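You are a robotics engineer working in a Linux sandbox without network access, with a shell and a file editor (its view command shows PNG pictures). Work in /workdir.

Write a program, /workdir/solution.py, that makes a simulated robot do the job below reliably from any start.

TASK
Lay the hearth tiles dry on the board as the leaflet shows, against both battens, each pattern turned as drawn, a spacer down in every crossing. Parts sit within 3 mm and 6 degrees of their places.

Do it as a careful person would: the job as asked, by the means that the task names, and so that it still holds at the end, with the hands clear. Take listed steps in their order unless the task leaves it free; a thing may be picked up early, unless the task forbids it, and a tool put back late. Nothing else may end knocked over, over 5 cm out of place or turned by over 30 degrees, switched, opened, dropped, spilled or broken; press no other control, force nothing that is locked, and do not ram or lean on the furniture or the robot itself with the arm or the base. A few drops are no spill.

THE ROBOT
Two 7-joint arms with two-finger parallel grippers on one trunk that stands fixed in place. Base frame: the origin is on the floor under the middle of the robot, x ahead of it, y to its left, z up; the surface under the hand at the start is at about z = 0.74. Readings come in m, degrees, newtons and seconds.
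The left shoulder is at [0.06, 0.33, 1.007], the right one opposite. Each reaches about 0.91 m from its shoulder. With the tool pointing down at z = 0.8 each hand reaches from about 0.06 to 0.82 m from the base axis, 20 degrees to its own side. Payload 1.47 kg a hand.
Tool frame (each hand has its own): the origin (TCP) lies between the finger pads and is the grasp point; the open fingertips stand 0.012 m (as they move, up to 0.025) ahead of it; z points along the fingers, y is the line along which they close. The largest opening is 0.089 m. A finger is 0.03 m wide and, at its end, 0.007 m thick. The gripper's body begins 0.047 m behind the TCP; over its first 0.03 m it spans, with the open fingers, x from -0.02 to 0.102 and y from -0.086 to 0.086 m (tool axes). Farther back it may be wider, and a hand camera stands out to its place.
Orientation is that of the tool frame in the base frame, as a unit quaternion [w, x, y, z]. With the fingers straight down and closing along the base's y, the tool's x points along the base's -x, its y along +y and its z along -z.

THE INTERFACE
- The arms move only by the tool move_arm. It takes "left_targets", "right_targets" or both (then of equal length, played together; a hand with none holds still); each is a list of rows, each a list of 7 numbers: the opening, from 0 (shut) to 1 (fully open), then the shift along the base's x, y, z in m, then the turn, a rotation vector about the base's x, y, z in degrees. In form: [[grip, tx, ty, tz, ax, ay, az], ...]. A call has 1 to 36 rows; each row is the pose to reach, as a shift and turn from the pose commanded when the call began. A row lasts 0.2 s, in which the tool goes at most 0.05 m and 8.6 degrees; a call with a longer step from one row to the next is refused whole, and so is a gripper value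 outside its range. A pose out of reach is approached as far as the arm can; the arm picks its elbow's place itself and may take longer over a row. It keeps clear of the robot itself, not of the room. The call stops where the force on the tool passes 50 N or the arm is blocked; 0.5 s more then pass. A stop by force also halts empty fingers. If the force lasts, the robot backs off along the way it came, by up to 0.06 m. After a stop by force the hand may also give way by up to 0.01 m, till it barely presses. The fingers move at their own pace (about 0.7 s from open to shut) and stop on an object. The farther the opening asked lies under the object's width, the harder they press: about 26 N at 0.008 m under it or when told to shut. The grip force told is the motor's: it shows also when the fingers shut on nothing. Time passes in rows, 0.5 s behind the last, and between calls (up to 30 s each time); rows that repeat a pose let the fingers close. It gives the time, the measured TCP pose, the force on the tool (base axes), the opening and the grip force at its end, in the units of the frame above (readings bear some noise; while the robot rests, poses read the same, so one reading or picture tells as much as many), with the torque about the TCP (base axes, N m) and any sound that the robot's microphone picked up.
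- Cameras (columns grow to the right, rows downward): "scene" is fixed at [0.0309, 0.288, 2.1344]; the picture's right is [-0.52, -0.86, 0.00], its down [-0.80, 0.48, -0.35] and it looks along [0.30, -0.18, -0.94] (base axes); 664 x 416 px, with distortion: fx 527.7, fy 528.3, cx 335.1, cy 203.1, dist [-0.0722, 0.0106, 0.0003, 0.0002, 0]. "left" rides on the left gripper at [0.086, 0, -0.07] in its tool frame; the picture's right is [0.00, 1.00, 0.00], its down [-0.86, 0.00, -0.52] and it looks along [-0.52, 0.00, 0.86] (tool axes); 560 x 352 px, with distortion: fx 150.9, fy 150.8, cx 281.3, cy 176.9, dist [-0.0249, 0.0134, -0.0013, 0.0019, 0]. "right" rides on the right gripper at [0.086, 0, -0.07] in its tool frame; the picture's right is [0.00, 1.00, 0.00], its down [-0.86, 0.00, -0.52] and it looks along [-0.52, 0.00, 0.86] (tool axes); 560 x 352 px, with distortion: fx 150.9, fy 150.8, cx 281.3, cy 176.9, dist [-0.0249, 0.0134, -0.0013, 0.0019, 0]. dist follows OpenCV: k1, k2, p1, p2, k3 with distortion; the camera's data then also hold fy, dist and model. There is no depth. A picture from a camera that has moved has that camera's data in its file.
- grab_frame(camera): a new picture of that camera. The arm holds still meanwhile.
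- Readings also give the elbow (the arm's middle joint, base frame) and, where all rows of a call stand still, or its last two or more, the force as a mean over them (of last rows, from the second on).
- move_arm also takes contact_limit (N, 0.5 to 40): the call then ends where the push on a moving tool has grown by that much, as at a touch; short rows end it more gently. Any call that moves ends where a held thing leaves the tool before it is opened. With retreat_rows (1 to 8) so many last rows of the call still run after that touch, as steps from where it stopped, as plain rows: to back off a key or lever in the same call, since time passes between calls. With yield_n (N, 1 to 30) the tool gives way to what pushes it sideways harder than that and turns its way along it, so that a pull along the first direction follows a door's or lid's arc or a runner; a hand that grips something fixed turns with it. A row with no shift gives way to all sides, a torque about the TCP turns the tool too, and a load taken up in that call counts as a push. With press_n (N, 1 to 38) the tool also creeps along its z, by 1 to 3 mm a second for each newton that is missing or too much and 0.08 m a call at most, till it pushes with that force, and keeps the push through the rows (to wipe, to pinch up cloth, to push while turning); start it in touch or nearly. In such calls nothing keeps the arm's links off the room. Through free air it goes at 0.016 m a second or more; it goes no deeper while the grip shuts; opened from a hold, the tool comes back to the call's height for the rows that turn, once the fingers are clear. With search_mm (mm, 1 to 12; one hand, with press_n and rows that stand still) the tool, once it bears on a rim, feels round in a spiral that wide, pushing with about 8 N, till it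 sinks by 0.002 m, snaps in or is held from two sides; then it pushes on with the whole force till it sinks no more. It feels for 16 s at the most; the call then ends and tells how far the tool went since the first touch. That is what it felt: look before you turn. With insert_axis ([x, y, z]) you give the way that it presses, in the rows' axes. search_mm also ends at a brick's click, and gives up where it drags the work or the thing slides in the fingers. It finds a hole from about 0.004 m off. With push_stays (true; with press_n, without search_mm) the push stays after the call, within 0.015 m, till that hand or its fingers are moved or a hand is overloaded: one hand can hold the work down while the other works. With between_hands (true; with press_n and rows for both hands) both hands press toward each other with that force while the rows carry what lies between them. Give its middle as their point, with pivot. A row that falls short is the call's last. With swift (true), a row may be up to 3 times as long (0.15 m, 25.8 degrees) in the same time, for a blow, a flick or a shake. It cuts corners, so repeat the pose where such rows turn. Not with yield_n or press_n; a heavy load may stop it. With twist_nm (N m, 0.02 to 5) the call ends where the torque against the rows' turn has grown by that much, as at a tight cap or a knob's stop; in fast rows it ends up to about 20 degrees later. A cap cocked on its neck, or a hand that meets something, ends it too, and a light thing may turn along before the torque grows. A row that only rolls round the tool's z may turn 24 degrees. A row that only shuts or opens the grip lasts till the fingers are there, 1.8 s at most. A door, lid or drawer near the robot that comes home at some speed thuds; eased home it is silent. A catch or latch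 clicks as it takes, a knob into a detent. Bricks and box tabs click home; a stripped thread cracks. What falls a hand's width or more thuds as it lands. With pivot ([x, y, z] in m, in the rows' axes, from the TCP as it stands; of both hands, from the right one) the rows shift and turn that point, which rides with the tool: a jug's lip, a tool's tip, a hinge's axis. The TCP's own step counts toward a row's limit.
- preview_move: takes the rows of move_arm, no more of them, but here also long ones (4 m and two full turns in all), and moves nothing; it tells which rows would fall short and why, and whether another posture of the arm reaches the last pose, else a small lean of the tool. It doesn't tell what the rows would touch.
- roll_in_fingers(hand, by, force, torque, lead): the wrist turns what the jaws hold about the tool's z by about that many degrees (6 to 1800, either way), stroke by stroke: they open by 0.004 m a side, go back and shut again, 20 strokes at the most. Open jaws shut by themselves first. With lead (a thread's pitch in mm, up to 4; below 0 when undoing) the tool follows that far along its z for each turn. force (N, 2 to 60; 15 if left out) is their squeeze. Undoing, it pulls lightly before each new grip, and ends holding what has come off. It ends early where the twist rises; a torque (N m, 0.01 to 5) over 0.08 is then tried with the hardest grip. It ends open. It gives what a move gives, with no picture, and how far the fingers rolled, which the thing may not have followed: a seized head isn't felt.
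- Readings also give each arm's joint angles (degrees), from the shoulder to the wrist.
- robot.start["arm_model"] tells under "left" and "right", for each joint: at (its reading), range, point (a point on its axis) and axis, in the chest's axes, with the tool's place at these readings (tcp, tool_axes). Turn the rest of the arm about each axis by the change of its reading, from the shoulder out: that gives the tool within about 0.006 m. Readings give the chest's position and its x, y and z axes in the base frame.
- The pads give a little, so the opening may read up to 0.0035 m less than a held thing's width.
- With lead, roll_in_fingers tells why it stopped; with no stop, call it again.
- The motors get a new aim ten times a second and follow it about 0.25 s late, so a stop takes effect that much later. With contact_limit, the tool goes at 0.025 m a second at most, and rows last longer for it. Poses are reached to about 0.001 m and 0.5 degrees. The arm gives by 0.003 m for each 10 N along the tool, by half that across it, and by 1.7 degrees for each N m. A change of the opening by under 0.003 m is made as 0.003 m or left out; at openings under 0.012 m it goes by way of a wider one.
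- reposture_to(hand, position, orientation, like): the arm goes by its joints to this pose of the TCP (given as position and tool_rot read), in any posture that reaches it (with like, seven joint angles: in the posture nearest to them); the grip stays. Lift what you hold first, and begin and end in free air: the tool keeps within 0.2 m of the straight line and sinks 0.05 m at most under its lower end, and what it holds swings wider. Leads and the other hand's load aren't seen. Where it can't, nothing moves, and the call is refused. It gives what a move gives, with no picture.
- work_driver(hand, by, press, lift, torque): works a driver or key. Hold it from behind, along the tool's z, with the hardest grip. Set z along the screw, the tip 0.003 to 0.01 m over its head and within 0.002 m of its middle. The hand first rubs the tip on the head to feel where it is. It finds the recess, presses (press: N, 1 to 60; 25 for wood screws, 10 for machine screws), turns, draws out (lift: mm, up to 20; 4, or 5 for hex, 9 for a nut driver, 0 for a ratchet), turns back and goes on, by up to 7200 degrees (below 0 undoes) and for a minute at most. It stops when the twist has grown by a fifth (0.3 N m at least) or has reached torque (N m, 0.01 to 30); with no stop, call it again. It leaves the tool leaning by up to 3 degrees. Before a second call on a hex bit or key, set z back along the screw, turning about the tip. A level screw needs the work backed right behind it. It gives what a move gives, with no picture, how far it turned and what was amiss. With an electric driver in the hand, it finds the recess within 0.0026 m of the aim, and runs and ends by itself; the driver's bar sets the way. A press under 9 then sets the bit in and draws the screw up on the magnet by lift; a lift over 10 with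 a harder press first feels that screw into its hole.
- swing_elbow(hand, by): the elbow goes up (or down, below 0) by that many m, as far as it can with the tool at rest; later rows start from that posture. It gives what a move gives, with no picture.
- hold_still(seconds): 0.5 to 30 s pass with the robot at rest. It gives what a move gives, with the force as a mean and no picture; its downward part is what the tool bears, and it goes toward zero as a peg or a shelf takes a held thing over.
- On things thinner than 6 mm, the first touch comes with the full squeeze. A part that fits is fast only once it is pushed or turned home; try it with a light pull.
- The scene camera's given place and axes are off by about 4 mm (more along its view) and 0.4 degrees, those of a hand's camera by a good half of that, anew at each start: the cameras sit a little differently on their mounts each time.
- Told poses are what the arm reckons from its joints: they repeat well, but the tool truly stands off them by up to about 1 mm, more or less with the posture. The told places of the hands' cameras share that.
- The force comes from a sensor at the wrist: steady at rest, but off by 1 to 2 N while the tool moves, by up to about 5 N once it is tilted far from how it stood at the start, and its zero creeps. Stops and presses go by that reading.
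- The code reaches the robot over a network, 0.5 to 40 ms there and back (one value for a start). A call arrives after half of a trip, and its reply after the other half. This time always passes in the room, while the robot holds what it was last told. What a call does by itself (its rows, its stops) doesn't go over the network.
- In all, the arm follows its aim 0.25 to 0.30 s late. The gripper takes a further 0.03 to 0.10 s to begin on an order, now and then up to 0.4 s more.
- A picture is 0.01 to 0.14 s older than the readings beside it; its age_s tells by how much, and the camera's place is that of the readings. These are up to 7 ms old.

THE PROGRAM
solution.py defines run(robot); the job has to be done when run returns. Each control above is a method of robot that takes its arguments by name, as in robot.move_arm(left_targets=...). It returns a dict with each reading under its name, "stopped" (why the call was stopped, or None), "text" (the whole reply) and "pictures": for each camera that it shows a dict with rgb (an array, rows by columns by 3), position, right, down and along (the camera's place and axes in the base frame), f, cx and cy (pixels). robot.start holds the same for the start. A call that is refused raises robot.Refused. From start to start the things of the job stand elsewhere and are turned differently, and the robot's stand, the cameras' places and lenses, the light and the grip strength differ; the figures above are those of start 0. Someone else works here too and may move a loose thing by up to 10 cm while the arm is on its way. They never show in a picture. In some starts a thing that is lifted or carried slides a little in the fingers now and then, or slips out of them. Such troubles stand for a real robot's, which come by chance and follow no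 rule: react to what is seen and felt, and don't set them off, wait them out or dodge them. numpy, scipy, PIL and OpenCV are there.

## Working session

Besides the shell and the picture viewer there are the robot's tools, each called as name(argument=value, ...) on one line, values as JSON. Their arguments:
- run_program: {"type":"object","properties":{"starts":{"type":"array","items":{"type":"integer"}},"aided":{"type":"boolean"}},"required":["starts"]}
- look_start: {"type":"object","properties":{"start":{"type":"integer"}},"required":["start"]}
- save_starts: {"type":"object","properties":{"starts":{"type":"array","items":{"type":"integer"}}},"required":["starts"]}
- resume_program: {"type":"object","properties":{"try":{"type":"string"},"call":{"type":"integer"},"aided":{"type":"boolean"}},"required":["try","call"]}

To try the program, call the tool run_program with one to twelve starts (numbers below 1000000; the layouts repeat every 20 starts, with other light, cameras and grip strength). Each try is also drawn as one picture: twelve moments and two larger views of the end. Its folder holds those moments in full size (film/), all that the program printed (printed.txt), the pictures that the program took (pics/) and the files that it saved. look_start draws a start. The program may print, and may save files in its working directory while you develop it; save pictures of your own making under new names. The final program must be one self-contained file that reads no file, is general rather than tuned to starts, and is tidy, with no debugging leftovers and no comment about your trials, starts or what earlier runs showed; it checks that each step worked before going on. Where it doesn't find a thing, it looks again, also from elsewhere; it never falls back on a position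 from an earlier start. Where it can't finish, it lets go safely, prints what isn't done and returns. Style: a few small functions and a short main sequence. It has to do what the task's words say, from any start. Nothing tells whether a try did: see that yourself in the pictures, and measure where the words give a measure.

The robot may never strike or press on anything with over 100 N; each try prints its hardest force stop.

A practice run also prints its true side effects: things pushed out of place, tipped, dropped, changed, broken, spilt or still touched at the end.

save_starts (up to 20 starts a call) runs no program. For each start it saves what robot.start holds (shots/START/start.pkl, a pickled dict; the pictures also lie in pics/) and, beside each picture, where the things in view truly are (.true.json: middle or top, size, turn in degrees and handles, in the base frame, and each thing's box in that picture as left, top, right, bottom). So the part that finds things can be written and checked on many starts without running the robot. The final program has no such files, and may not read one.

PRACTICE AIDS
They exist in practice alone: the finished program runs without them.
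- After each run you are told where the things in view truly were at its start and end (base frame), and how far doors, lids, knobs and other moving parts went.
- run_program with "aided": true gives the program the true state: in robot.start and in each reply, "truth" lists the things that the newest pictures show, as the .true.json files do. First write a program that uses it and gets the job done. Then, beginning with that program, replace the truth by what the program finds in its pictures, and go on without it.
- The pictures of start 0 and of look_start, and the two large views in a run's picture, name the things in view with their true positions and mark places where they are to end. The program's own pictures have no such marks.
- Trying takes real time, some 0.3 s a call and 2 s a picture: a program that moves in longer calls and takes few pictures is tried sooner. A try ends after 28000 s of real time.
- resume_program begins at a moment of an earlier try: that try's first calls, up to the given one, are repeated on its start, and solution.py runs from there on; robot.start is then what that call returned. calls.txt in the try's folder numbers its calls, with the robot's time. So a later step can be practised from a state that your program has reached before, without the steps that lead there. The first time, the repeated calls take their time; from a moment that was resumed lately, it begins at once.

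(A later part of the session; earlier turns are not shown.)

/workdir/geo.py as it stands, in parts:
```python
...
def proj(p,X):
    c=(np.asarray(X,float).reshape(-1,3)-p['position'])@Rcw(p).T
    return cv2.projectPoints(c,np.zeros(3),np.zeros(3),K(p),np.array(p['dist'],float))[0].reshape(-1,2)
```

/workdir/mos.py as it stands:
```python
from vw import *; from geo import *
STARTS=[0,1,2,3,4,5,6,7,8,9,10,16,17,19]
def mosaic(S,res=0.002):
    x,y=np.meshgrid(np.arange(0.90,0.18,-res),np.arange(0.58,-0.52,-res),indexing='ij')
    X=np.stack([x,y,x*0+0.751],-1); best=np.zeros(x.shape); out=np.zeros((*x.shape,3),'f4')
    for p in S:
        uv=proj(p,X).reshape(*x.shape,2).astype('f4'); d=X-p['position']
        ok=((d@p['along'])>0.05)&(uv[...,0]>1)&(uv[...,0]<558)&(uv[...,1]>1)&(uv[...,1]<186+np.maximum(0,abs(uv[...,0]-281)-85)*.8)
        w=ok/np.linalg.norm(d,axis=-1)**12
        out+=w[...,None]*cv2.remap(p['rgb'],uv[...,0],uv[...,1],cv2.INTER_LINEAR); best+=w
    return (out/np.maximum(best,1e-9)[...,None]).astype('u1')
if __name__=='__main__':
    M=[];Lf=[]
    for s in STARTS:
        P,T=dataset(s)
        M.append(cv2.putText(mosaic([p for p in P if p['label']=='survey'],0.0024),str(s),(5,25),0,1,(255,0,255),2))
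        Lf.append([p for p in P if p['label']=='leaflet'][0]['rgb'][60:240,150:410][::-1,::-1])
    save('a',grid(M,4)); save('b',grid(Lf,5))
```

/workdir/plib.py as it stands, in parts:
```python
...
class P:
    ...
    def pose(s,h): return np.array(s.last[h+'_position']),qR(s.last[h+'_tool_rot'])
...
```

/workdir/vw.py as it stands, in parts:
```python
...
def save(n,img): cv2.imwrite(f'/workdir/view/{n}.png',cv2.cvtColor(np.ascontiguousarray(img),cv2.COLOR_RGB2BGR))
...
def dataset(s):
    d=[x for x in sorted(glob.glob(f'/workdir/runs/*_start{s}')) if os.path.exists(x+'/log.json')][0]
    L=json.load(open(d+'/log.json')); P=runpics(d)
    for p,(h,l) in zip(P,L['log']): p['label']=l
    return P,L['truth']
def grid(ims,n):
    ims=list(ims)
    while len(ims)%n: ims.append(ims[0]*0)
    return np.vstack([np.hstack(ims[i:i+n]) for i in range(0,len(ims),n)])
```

View /workdir/view/a.png

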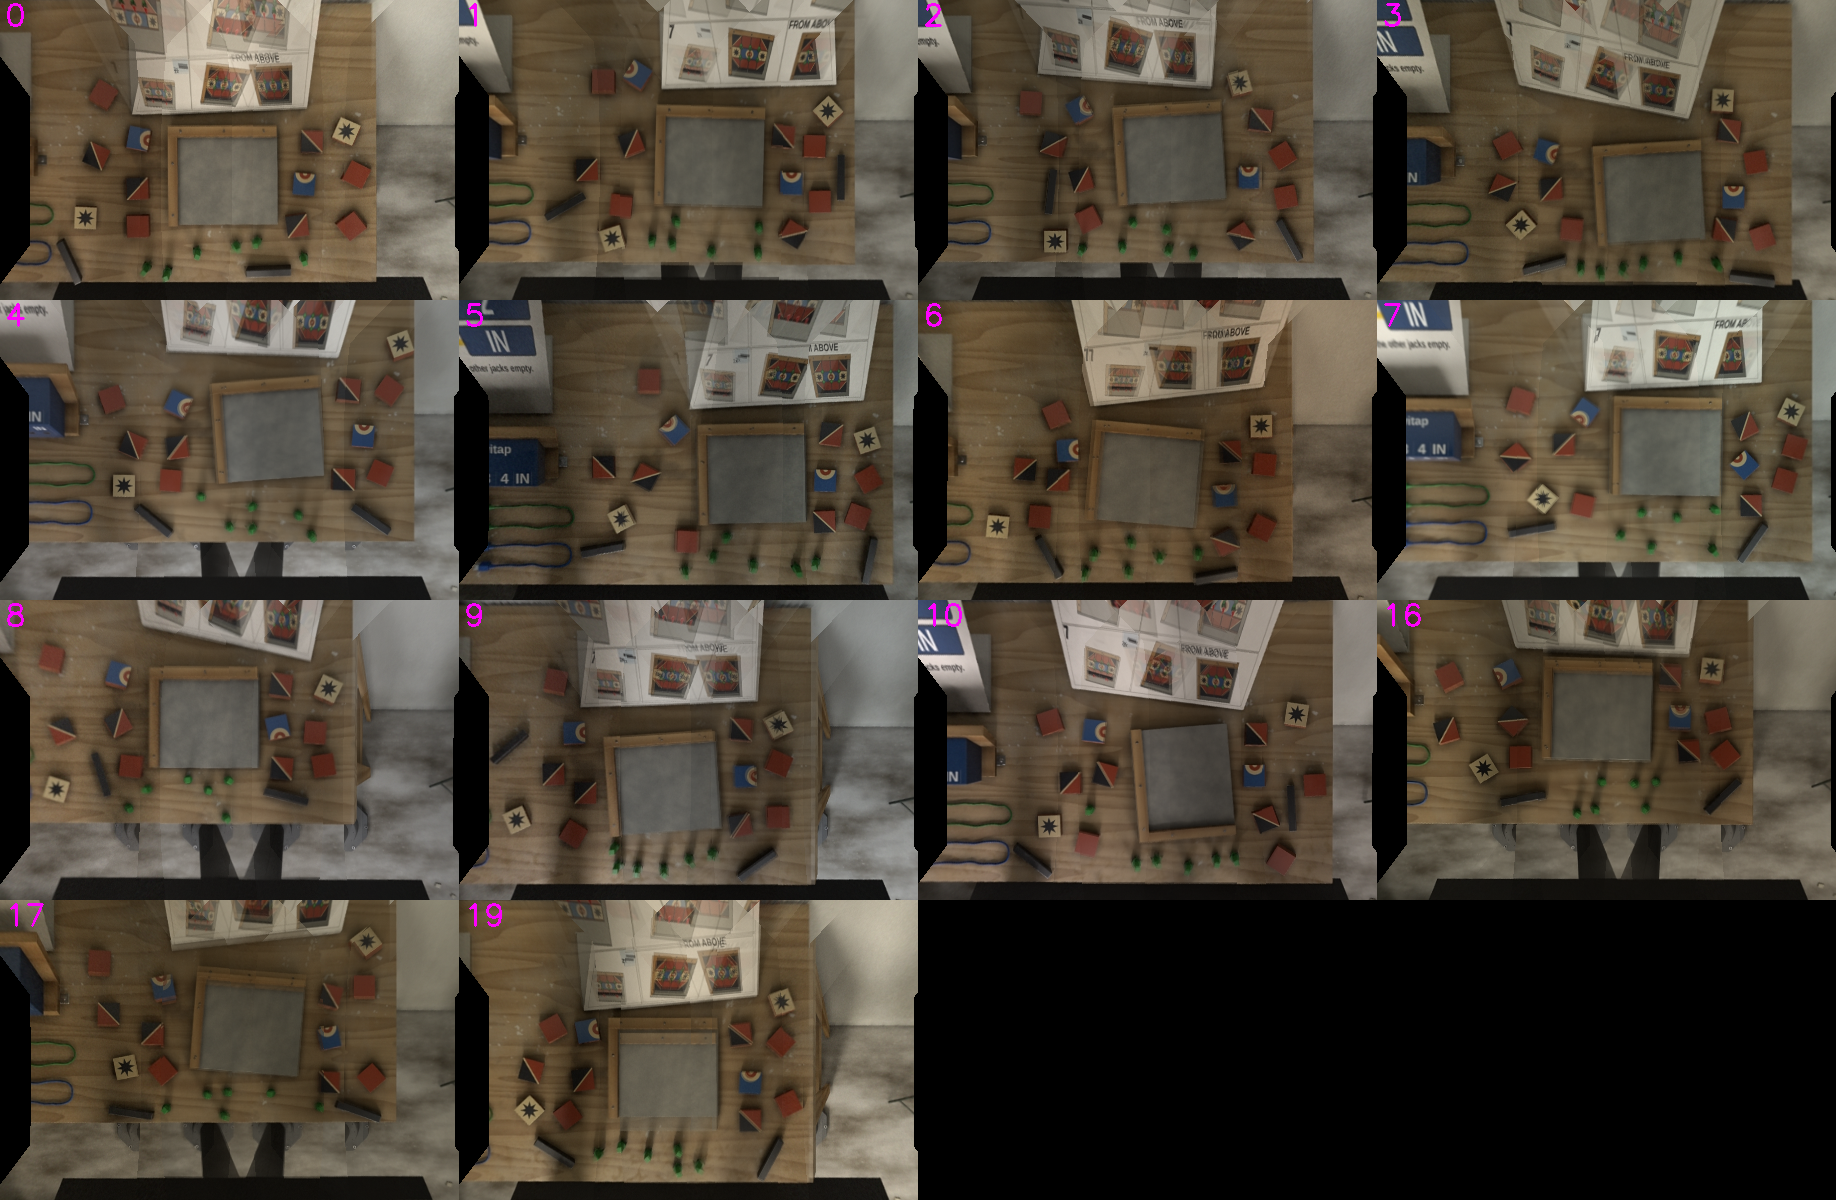

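View /workdir/view/b.png

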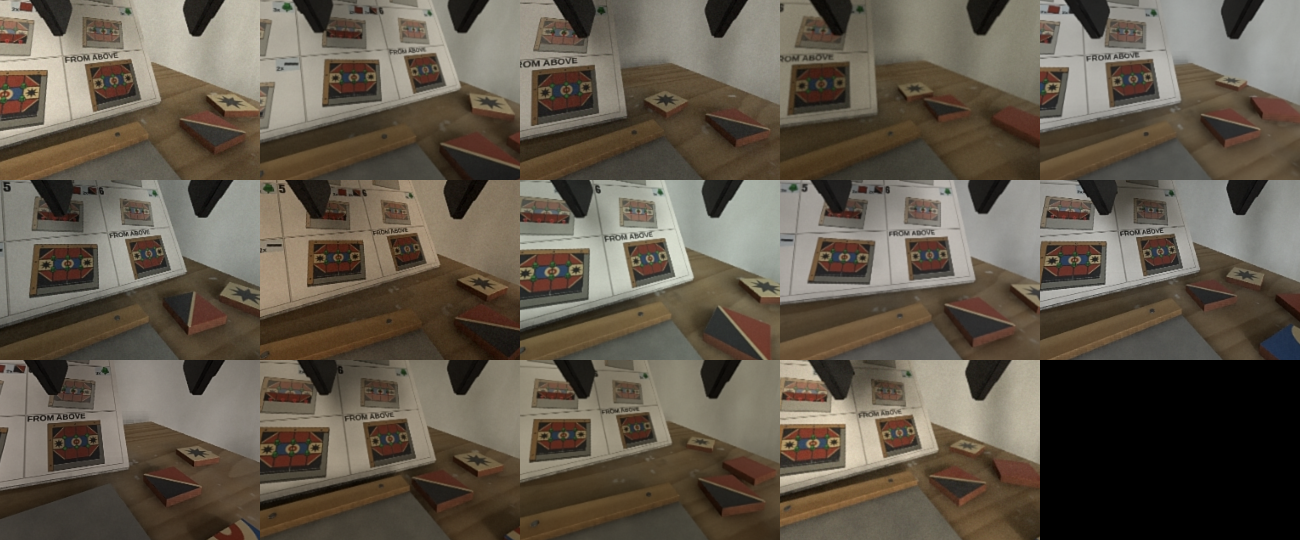

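```bash
cd /workdir && python -c "
from vw import *
ims=[]
for s in (0,3):
    P,T=dataset(s)
    c=[p for p in P if p['label']=='cal']
    ims+= [c[0]['rgb'],c[3]['rgb'],c[5]['rgb']]
save('a',grid(ims,3))
ims=[]
for s in (0,2,3,5,6,9):
    P,T=dataset(s)
    for p in [p for p in P if 'spacer' in p['label']][:2]+[p for p in P if 'spacer' not in p['label'] and '[' in p['label']][:4]:
        from geo import *
        c=eval(p['label'][p['label'].index('['):]); u,v=proj(p,[c])[0].astype(int)
        r=24 if 'spacer' in p['label'] else 48
        ims.append(cv2.resize(p['rgb'][max(v-r,0):v+r,u-r:u+r],(200,200),interpolation=cv2.INTER_CUBIC))
save('b',grid(ims,9))
"
```

```text
(no output)
```

View /workdir/view/a.png

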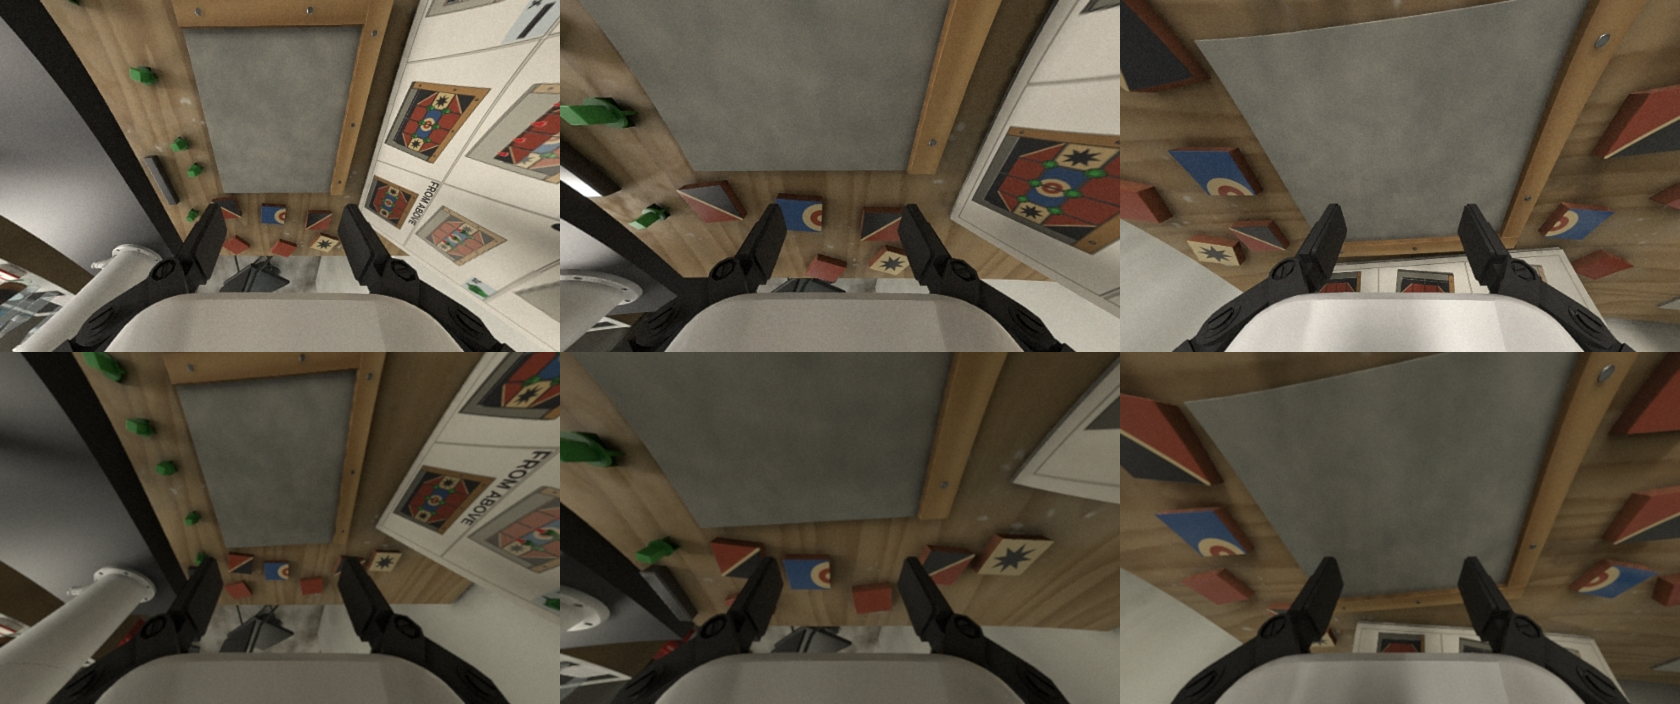

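View /workdir/view/b.png

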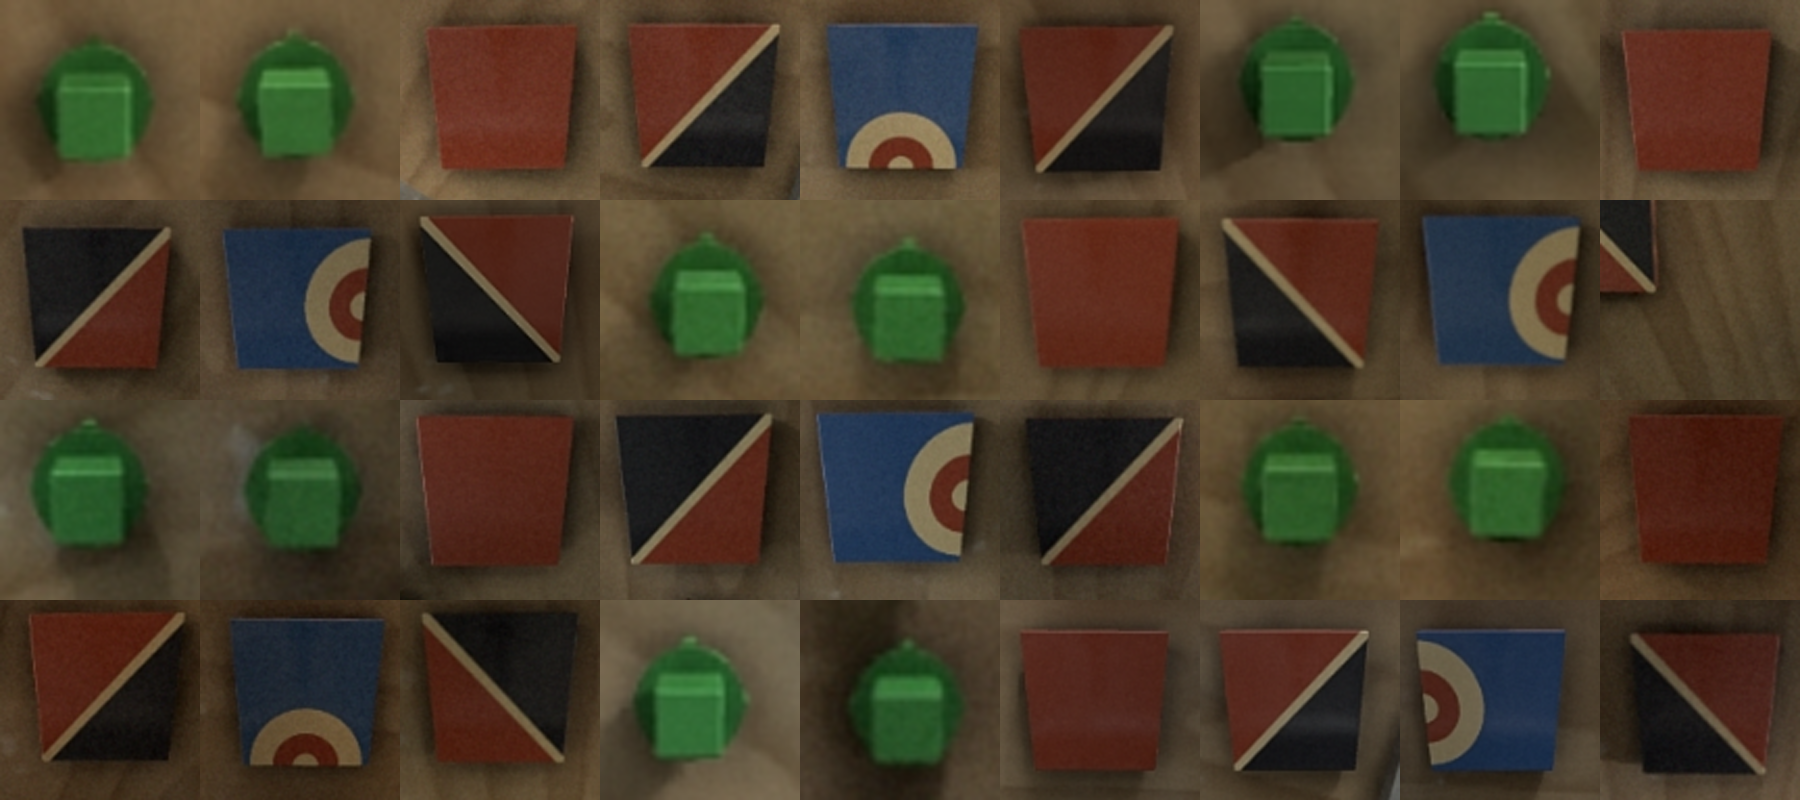

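```bash
cd /workdir && cat > src/a_head.py <<'EOF'
"""Lay the hearth tiles, spacers and border strips on the layout board.

Lengths are in mm and angles in degrees. A pose is (x, y, yaw). The board's frame has its
origin in the inner corner of the battens, x along the long batten and y toward it.
"""
from collections import namedtuple

import cv2
import numpy as np
from scipy import ndimage, optimize
from scipy.spatial.transform import Rotation

TABLE, SLAB, BATTEN = 740.0, 752.0, 760.0
BOARD_X, BOARD_Y = (-22.0, 238.0), (-210.0, 22.0)

Kind = namedtuple('Kind', 'half height symmetry')
KINDS = {
    'corner': Kind((26, 26), 11, 360),
    'red': Kind((26, 26), 11, 90),
    'star': Kind((26, 26), 11, 90),
    'blue': Kind((26, 26), 11, 360),
    'strip': Kind((53.5, 9), 11, 180),
    'spacer': Kind((11, 11), 26, 90),
}

# Log colour ratios (red/green, green/blue) and log brightness, less those of the table's wood.
RED, BLACK, BLUE = (0.52, 0.0, -0.3), (-0.15, -0.29, -0.8), (-0.49, -0.62, -0.2)
BEIGE, GREEN = (-0.055, 0.0, 0.4), (-0.83, 0.45, -0.45)
GREY, PINE = (-0.15, -0.2, 0.17), (0.065, 0.105, 0.0)


class Trouble(Exception):
    """A step did not work as planned."""


# ---------------------------------------------------------------- plane geometry

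def heading(angle):
    return np.array([np.cos(np.radians(angle)), np.sin(np.radians(angle))])


def wrap(angle, period=360):
    return (angle + period / 2) % period - period / 2


def turned(points, angle):
    c, s = heading(angle)
    return np.asarray(points, float) @ np.array([[c, s], [-s, c]])


def to_world(pose, points):
    return turned(points, pose[2]) + pose[:2]


def to_local(pose, points):
    return turned(np.asarray(points, float) - pose[:2], -pose[2])


def compose(frame, pose):
    return np.r_[to_world(frame, pose[:2]), frame[2] + pose[2]]


def relative(frame, pose):
    return np.r_[to_local(frame, pose[:2]), wrap(pose[2] - frame[2])]


def at_height(points, z):
    return np.concatenate([points, np.broadcast_to(z, points.shape[:-1])[..., None]], -1)


def mesh(xs, ys):
    return np.stack(np.meshgrid(xs, ys, indexing='ij'), -1).astype(float)

EOF
cat > src/b_vision.py <<'EOF'

# ---------------------------------------------------------------- pictures

class View:
    """A hand camera's picture; mount is the camera's shift and turn from its told place."""

    def __init__(self, picture, mount):
        self.picture = picture
        self.rgb = picture['rgb'].astype('f4')
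        self.focal = np.array([picture['f'], picture.get('fy', picture['f'])])
        self.centre = np.array([picture['cx'], picture['cy']])
        logs = np.log(cv2.GaussianBlur(self.rgb, (0, 0), 0.6) + 6)
        tones = np.dstack([-np.diff(logs), logs.mean(2)])
        wood = (tones[..., 0] > 0.03) & (tones[..., 0] < 0.4) & (tones[..., 1] > 0.17)
        self.tones = tones - np.median(tones[wood] if wood.any() else tones[0], 0)
        self.remount(mount)

    def remount(self, mount):
        told = np.array([self.picture[name] for name in ('right', 'down', 'along')], float)
        self.eye = 1000 * np.array(self.picture['position']) + mount[:3] @ told
        self.axes = Rotation.from_rotvec(mount[3:], degrees=True).as_matrix() @ told

    def pixels(self, points):
        """Where points show, and whether they do so clear of the gripper."""
        ray = (points - self.eye) @ self.axes.T
        x, y = np.moveaxis(ray[..., :2] / np.maximum(ray[..., 2:], 1), -1, 0)
        k1, k2, p1, p2, k3 = self.picture['dist']
        r2 = np.minimum(x * x + y * y, 6)
        bulge = 1 + r2 * (k1 + r2 * (k2 + r2 * k3))
        bent = np.stack([x * bulge + 2 * p1 * x * y + p2 * (r2 + 2 * x * x),
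                         y * bulge + 2 * p2 * x * y + p1 * (r2 + 2 * y * y)], -1) * self.focal
        uv = bent + self.centre
        clear = bent[..., 1] < 9 + 0.8 * np.maximum(0, abs(bent[..., 0]) - 85)
        inside = ((uv > 1) & (uv < np.array(self.rgb.shape[1::-1]) - 2)).all(-1)
        return uv, clear & inside & (r2 < 6)

    def sample(self, image, points):
        uv, seen = self.pixels(points)
        return cv2.remap(image, uv.astype('f4'), None, cv2.INTER_LINEAR), seen

    def on_plane(self, uv, z):
        """The points at height z that these pixels show."""
        flat = cv2.undistortPointsIter(((uv - self.centre) / self.focal)[:, None], np.eye(3),
                                       np.array(self.picture['dist'], float), None, None,
                                       (cv2.TERM_CRITERIA_COUNT, 20, 0))[:, 0]
        ray = at_height(flat, 1.0) @ self.axes
        return self.eye[:2] + ray[:, :2] * ((z - self.eye[2]) / ray[:, 2])[:, None]


class Plan:
    """What some views show at height z, as seen from straight above."""

    def __init__(self, views, low, high, z, step=2.0):
        self.step = step
        self.xy = mesh(np.arange(low[0], high[0], step), np.arange(low[1], high[1], step))
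        points = at_height(self.xy, z)
        total, weights = 0, 0
        for view in views:
            tones, seen = view.sample(view.tones, points)
            weight = seen * (200 / np.linalg.norm(points - view.eye, axis=-1)) ** 12
            total, weights = total + tones * weight[..., None], weights + weight
        self.seen = weights > 0
        self.tones = (total / np.maximum(weights, 1e-30)[..., None]).astype('f4')

    def misfit(self, tones, mask):
        """For each place, the share of a drawing's contrast that is missing there (0: all fits)."""
        def correlate(image, kernel):
            return cv2.filter2D(image, -1, kernel.astype('f4'), borderType=cv2.BORDER_CONSTANT)
        scale = np.array([1, 1, 0.5], 'f4')
        image, tones = self.tones * scale, tones * scale * mask[..., None]
        tones[mask, 2] -= tones[mask, 2].mean()
        error = correlate((image ** 2).sum(2), mask) - correlate(image[..., 2], mask) ** 2 / mask.sum()
        error -= 2 * sum(correlate(image[..., i], tones[..., i]) for i in range(3))
        return 1 + error / (tones ** 2).sum()

    def matches(self, draw, radius, yaws, worst):
        """(misfit, pose) of the places where draw(points) fits, best first."""
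        span = np.arange(-(radius // self.step), radius // self.step + 1) * self.step
        misfits = np.array([self.misfit(*draw(turned(mesh(span, span), -yaw))) for yaw in yaws])
        best = misfits.min(0)
        peaks = (best == ndimage.minimum_filter(best, 9)) & (best < worst)
        found = [(best[i, j], np.r_[self.xy[i, j], yaws[misfits[:, i, j].argmin()]])
                 for i, j in np.argwhere(peaks)]
        return sorted(found, key=lambda match: match[0])


def outside(half, points):
    """How far points lie outside a centred rectangle; below 0 within."""
    over = abs(points) - half
    return np.linalg.norm(np.maximum(over, 0), axis=-1) + np.minimum(over.max(-1), 0)


def draw_part(kind, points):
    """A part's tones at points of its own frame, and the mask of it with a rim of table."""
    x, y = np.moveaxis(points, -1, 0)
    radius, ring = np.hypot(x, y), np.hypot(x - 26, y)
    ray = abs(wrap(np.degrees(np.arctan2(y, x)), 45))
    layers = {
        'corner': [(True, RED), (y > x, BLACK), (abs(y - x) < 2.8, BEIGE)],
        'red': [(True, RED)],
        'star': [(True, BEIGE), (radius < 22 / (1 + ray / 15.6), BLACK)],
        'blue': [(True, BLUE), (ring < 23, BEIGE), (ring < 13.5, RED), (ring < 5.5, BEIGE)],
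        'strip': [(True, BLACK)],
        'spacer': [(True, GREEN)],
    }[kind]
    gap = radius - 10.5 if kind == 'spacer' else outside(KINDS[kind].half, points)
    tones = np.zeros(x.shape + (3,))
    for region, tone in layers:
        tones[region & (gap <= 0)] = tone
    return tones, gap < 7

EOF
cat > tv1.py <<'EOF'
exec(open('src/a_head.py').read()); exec(open('src/b_vision.py').read())
from vw import *; import time
from mos import STARTS
NAME={'black and red corner tile':'corner','plain red tile':'red','beige star tile':'star','blue half rosette tile':'blue','green tile spacer':'spacer'}
for s in STARTS:
    P,T=dataset(s); t0=time.time()
    V=[View(p,np.zeros(6)) for p in P if p['label']=='survey']
    plan=Plan(V,(180,-520),(880,580),751)
    out=[]
    for k,K in KINDS.items():
        m=plan.matches(lambda p:draw_part(k,p),np.hypot(*K.half)+8,np.arange(0,K.symmetry if k!='spacer' else 1,5 if k=='strip' else 10),1.0)
        n={'corner':4,'red':4,'star':2,'blue':2,'strip':2,'spacer':6}[k]
        txt=k+' '
        for i,(f,p) in enumerate(m[:n+1]):
            tt=[t for t in T if NAME.get(t['name'])==k and np.hypot(*(np.array(t['centre'][:2])*1000-p[:2]))<12]
            txt+=('| ' if i==n else '')+f'{f:.2f}'+('' if not tt else '*' if k=='spacer' or abs(wrap(tt[0]['yaw']-p[2],K.symmetry))<8 else '?')+' '
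        out.append(txt)
    print(s,' '.join(out),f'{time.time()-t0:.1f}s')
EOF
python tv1.py
```

```text
0 corner 0.22* 0.27* 0.27* 0.28* | 0.69  red 0.13* 0.17* 0.23* 0.25* | 0.57  star 0.50* 0.53* | 0.88  blue 0.14* 0.19* | 0.33  strip 0.58 0.59 | 0.60  spacer 0.26 0.28 0.31* 0.33 0.35* 0.45* | 0.73  4.7s
1 corner 0.23* 0.26* 0.26* 0.40* | 0.67  red 0.13* 0.15* 0.16* 0.29* | 0.54  star 0.51* 0.76? | 0.89  blue 0.14* 0.18* | 0.33  strip 0.23 0.42 | 0.59  spacer 0.25* 0.27 0.29 0.33* 0.34* 0.36 | 0.70  4.7s
2 corner 0.24* 0.33* 0.36* 0.41* | 0.70  red 0.12* 0.13* 0.25* 0.25* | 0.53  star 0.59* 0.79* | 0.90  blue 0.19* 0.20* | 0.35  strip 0.40 0.58 | 0.61  spacer 0.23 0.25* 0.30 0.30 0.36* 0.37* | 0.70  5.4s
3 corner 0.26* 0.29* 0.32* 0.33* | 0.73  red 0.09* 0.15* 0.22* 0.28* | 0.57  star 0.63* 0.85* | 0.92  blue 0.13* 0.15* | 0.33  strip 0.57 0.58 | 0.58  spacer 0.33 0.34 0.36* 0.37* 0.39* 0.42 | 0.70  5.4s
4 corner 0.19* 0.22* 0.25* 0.33* | 0.69  red 0.10* 0.11* 0.16* 0.21* | 0.57  star 0.48* 0.51* | 0.91  blue 0.15* 0.18* | 0.33  strip 0.53 0.59 | 0.60  spacer 0.20 0.21* 0.21 0.23* 0.25* 0.28 | 0.70  5.5s
5 corner 0.22* 0.23* 0.25* 0.33* | 0.66  red 0.16* 0.17* 0.19* 0.27* | 0.58  star 0.46* 0.84* | 0.89  blue 0.11* 0.19* | 0.35  strip 0.53 0.55 | 0.67  spacer 0.30 0.30* 0.35 0.36* 0.36* 0.43 | 0.46  5.5s
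6 corner 0.28* 0.36* 0.55* 0.58* | 0.67  red 0.18* 0.25* 0.60 0.61 | 0.66  star 0.64* 0.89 | 0.91  blue 0.24* 0.28* | 0.39  strip 0.61 0.62 | 0.63  spacer 0.36* 0.37 0.38 0.39 0.40* 0.45* | 0.73  5.5s
7 corner 0.21* 0.23* 0.25* 0.25* | 0.68  red 0.12* 0.12* 0.14* 0.24* | 0.56  star 0.53* 0.58* | 0.89  blue 0.15* 0.19* | 0.35  strip 0.59 0.60 | 0.64  spacer 0.22* 0.22 0.23 0.24* 0.30* 0.30 | 0.49  5.3s
8 corner 0.26* 0.28* 0.29* 0.31* | 0.67  red 0.13* 0.13* 0.15* 0.19* | 0.56  star 0.46* 0.47* | 0.90  blue 0.16* 0.18* | 0.34  strip 0.30 0.51 | 0.56  spacer 0.16* 0.17 0.18* 0.18 0.23* 0.25 | 0.75  5.4s
9 corner 0.21* 0.25* 0.27* 0.45* | 0.66  red 0.13* 0.15* 0.19* 0.26* | 0.59  star 0.53* 0.67* | 0.91  blue 0.15* 0.16* | 0.31  strip 0.39 0.62 | 0.65  spacer 0.29 0.31* 0.38* 0.43 0.48 0.49* | 0.84  5.4s
10 corner 0.23* 0.26* 0.33* 0.41* | 0.75  red 0.11* 0.19* 0.47* 0.48* | 0.58*  star 0.37* 0.68* | 0.88  blue 0.13* 0.18* | 0.33  strip 0.32 0.49 | 0.58  spacer 0.27* 0.32* 0.34 0.35 0.36* 0.38 | 0.70  5.3s
16 corner 0.28* 0.31* 0.36* 0.39* | 0.71  red 0.16* 0.18* 0.27* 0.32* | 0.52  star 0.52* 0.62* | 0.89  blue 0.17* 0.23* | 0.38  strip 0.55 0.56 | 0.56  spacer 0.17* 0.19 0.21 0.22 0.24* 0.25* | 0.68  5.4s
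17 corner 0.28* 0.39* 0.41* 0.58* | 0.74  red 0.15* 0.15* 0.16* 0.41* | 0.50  star 0.50* 0.87* | 0.87  blue 0.27* 0.31* | 0.40  strip 0.64 0.65 | 0.66  spacer 0.21 0.23* 0.25* 0.26* 0.28 0.29 | 0.70  5.4s
19 corner 0.31* 0.35* 0.39* 0.40* | 0.69  red 0.15* 0.15* 0.21* 0.28* | 0.56  star 0.69* 0.87 | 0.89  blue 0.15* 0.25* | 0.34  strip 0.57 0.59 | 0.61  spacer 0.36 0.36* 0.36* 0.37 0.41 0.42* | 0.79  5.3s
```

```bash
cd /workdir && cat > tv2.py <<'EOF'
exec(open('src/a_head.py').read()); exec(open('src/b_vision.py').read())
from vw import *; import time
ims=[]
for s in (17,19,3):
    P,T=dataset(s)
    V=[View(p,np.zeros(6)) for p in P if p['label']=='survey']
    plan=Plan(V,(200,-420),(800,480),751,1.5)
    t=plan.tones[::-1,::-1]
    ims.append([np.clip(128+t[...,i:i+1]*k,0,255).astype('u1').repeat(3,2) for i,k in ((0,200),(1,200),(2,110))])
save('a',grid(sum(ims,[]),3))
EOF
python tv2.py
```

```text
(no output)
```

View /workdir/view/a.png

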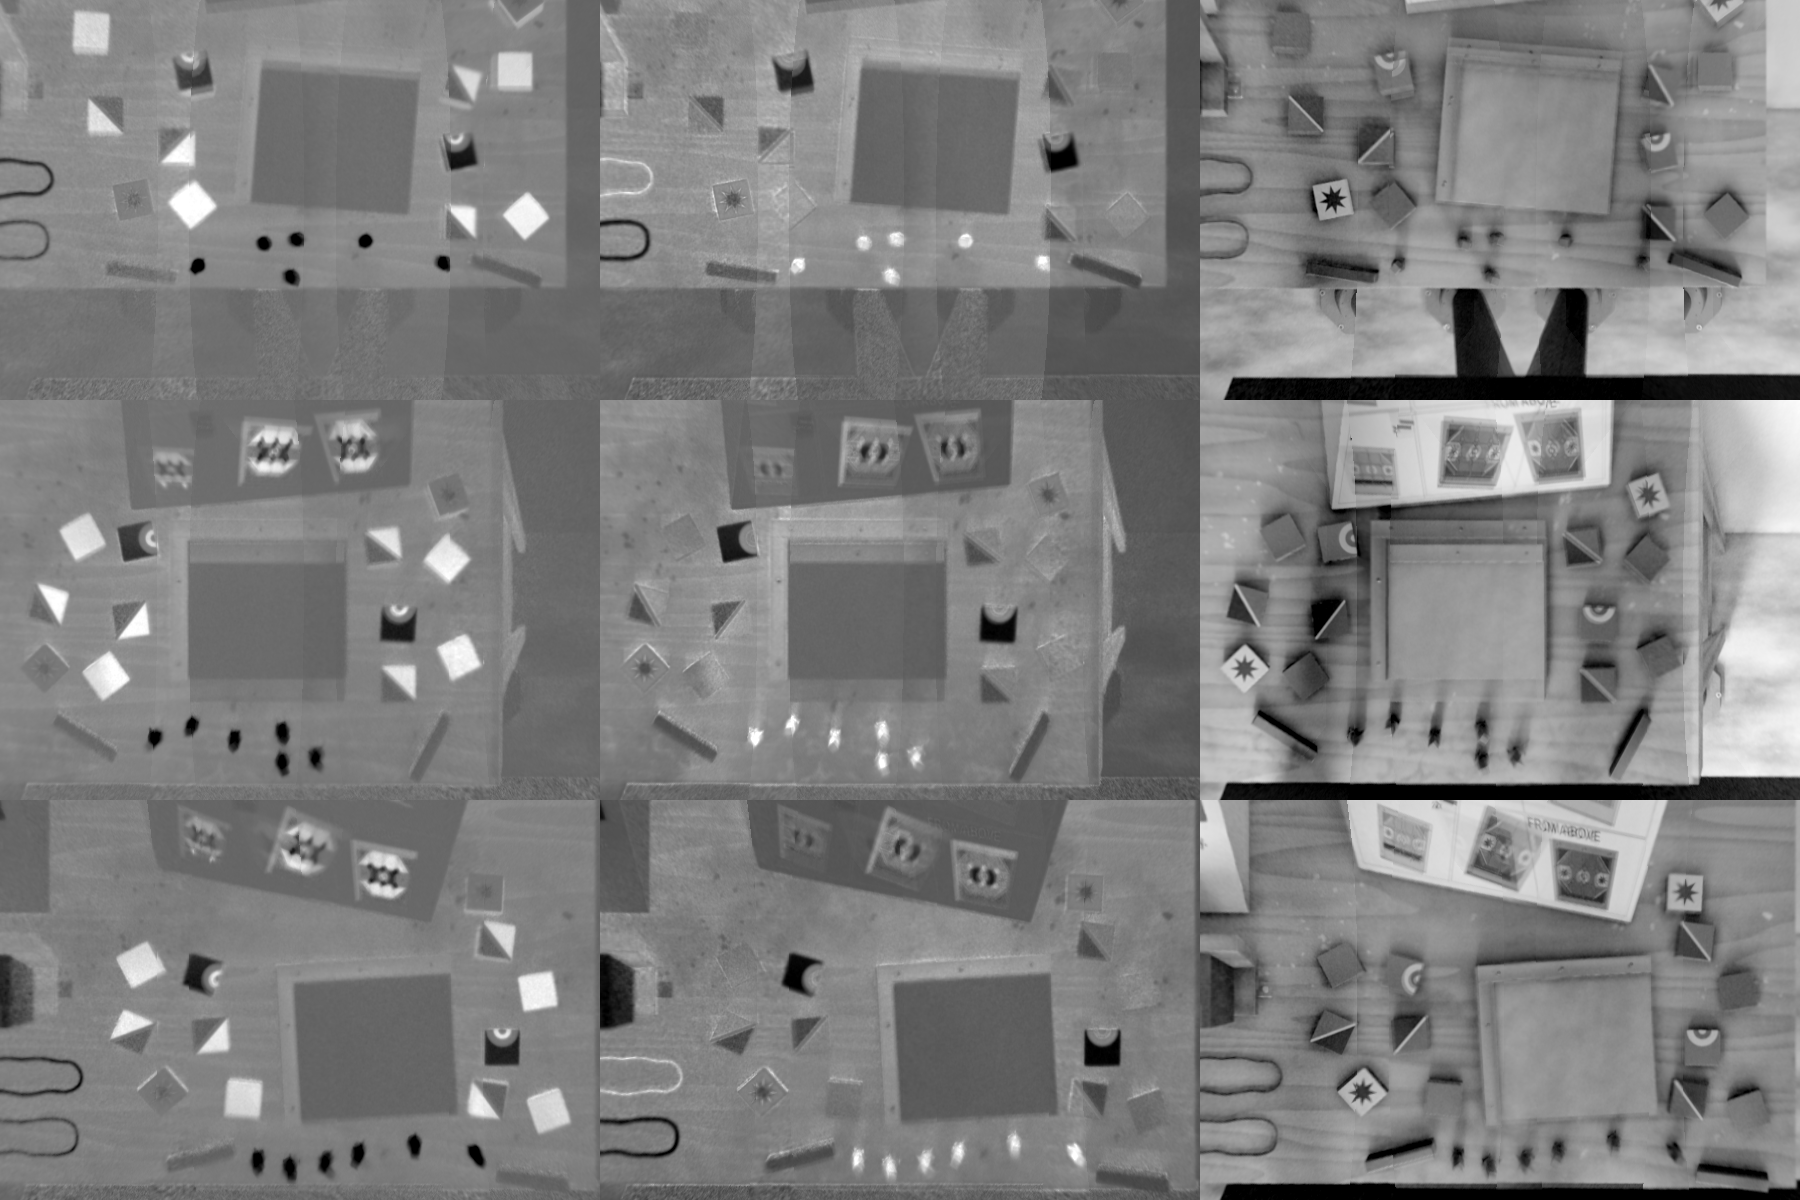

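```bash
cd /workdir && cat > tv1.py <<'EOF'
exec(open('src/a_head.py').read()); exec(open('src/b_vision.py').read())
from vw import *; import time,sys
from mos import STARTS
NAME={'black and red corner tile':'corner','plain red tile':'red','beige star tile':'star','blue half rosette tile':'blue','green tile spacer':'spacer'}
W={'star':0.5,'strip':0.1}
cur=[0]
def misfit(self,tones,mask):
    def correlate(image, kernel):
        return cv2.filter2D(image, -1, kernel.astype('f4'), borderType=cv2.BORDER_CONSTANT)
    scale = np.array([1, 1, W.get(cur[0],0.2)], 'f4')
    image, tones = self.tones * scale, tones * scale * mask[..., None]
    tones[mask, 2] -= tones[mask, 2].mean()
    power = correlate((image ** 2).sum(2), mask) - correlate(image[..., 2], mask) ** 2 / mask.sum()
    cross= sum(correlate(image[..., i], tones[..., i]) for i in range(3))
    own=(tones**2).sum()
    return 1-cross/np.sqrt(own*np.maximum(power,0.4*own))
Plan.misfit=misfit
for s in STARTS:
    P,T=dataset(s); t0=time.time()
    V=[View(p,np.zeros(6)) for p in P if p['label']=='survey']
    V=[V[0],V[1],V[3],V[4]]
    plan=Plan(V,(180,-520),(880,580),751)
    out=[];allm=[]
    for k,K in KINDS.items():
        cur[0]=k
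        m=plan.matches(lambda p:draw_part(k,p),np.hypot(*K.half)+8,np.arange(0,K.symmetry if k!='spacer' else 1,5 if k=='strip' else 10),0.6)
        allm+=[(f,k,p) for f,p in m]
    allm.sort(key=lambda m:m[0]); keep=[]
    for f,k,p in allm:
        if all(outside(KINDS[k2].half,to_local(p2,p[:2]))>8 for f2,k2,p2 in keep): keep.append((f,k,p))
    for k,K in KINDS.items():
        m=[(f,p) for f,k2,p in keep if k2==k]
        n={'corner':4,'red':4,'star':2,'blue':2,'strip':2,'spacer':6}[k]
        txt=k+' '
        for i,(f,p) in enumerate(m[:n+1]):
            tt=[t for t in T if NAME.get(t['name'])==k and np.hypot(*(np.array(t['centre'][:2])*1000-p[:2]))<12]
            txt+=('| ' if i==n else '')+f'{f*100:.0f}'+('' if not tt else '*' if k=='spacer' or abs(wrap(tt[0]['yaw']-p[2],K.symmetry))<8 else '?')+' '
            if k=='strip': txt+=f'({p[0]:.0f},{p[1]:.0f}) '
        out.append(txt)
    print(s,' '.join(out))
EOF
python tv1.py
```

```text
0 corner 8* 9* 10* 10* | 38  red 4* 5* 7* 8*  star 27* 29*  blue 6* 7* | 52  strip 14 (272,416) 18 (246,-78) | 19 (414,-34)  spacer 15* 16 16 16* 17* 
1 corner 9* 10* 11* 13* | 41  red 3* 4* 4* 10*  star 27*  blue 6* 8* | 22  strip 5 (474,-336) 6 (404,326) | 18 (566,500)  spacer 10* 12 14* 14* 16 
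2 corner 8* 11* 12* 13* | 42  red 3* 4* 7* 8*  star 30* 35*  blue 6* 7* | 22  strip 6 (440,262) 9 (324,-310) | 17 (566,500)  spacer 10* 14* 14 15* 
3 corner 10* 10* 10* 11* | 40  red 3* 5* 7* 9*  star 36* 38*  blue 4* 6* | 28  strip 13 (262,178) 18 (228,-318) | 18 (870,-468)  spacer 16 16 16* 18 18* 
4 corner 7* 7* 9* 12* | 39  red 3* 4* 6* 8*  star 25* 27*  blue 6* 8* | 23  strip 8 (374,-310) 9 (368,210) | 16 (620,34)  spacer 5* 8 13 26 27* 34* 
5 corner 7* 8* 9* 10* | 29  red 4* 5* 6* 26?  star 25* 35* | 57  blue 4* 6* | 21  strip 11 (300,236) 14 (276,-406) | 18 (870,460)  spacer 14* 15 17* 17 26 28* | 36 
6 corner 12* 12* 51 55 | 59  red 6* 8* 14* 16* | 33  star 34*  blue 8* 20*  strip 10 (280,266) 19 (188,526) | 20 (416,34)  spacer 15* 15* 16* 16 22 
7 corner 6* 7* 8* 10* | 39  red 4* 4* 4* 9*  star 30* 30*  blue 6* 7* | 21  strip 8 (348,210) 12 (316,-320) | 19 (188,-92)  spacer 8 9* 10 14* 14 41 | 45 
8 corner 9* 9* 10* 11* | 40  red 4* 5* 5* 8*  star 26* 27*  blue 6* 8* | 40  strip 7 (480,338) 8 (428,-104) | 10 (550,-32)  spacer 7 7 7* 8* 10* 11 
9 corner 8* 9* 10* 14* | 40  red 4* 5* 6* 9*  star 27* 35*  blue 5* 7* | 43  strip 10 (548,460) 14 (262,-136) | 15 (468,-34)  spacer 17* 20* 21 21 29 31* 
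10 corner 9* 10* 12* 13* | 37  red 3* 7* 15* 21*  star 19* 32*  blue 6* 8* | 28  strip 7 (400,-316) 10 (272,306) | 15 (870,526)  spacer 9* 14 16 17 17* 
16 corner 11* 13* 14* 14* | 37  red 6* 6* 7* 7*  star 24* 36*  blue 7* 9* | 50  strip 10 (424,232) 10 (428,-250) | 19 (188,-92)  spacer 5* 6 7 9* 9* 10 
17 corner 12* 13* 13* 28* | 34  red 4* 5* 6* 12* | 53  star 29* 37*  blue 7* 14* | 53  strip 10 (392,-280) 19 (232,-512) | 19 (536,-34)  spacer 6 10 12* 13* 15* 16 
19 corner 9* 10* 15* 16* | 43  red 5* 5* 6* 8* | 57  star 34* 43*  blue 6* 8* | 52  strip 13 (276,-166) 17 (290,352) | 18 (400,-34)  spacer 15* 17* 17 18 20* 
```

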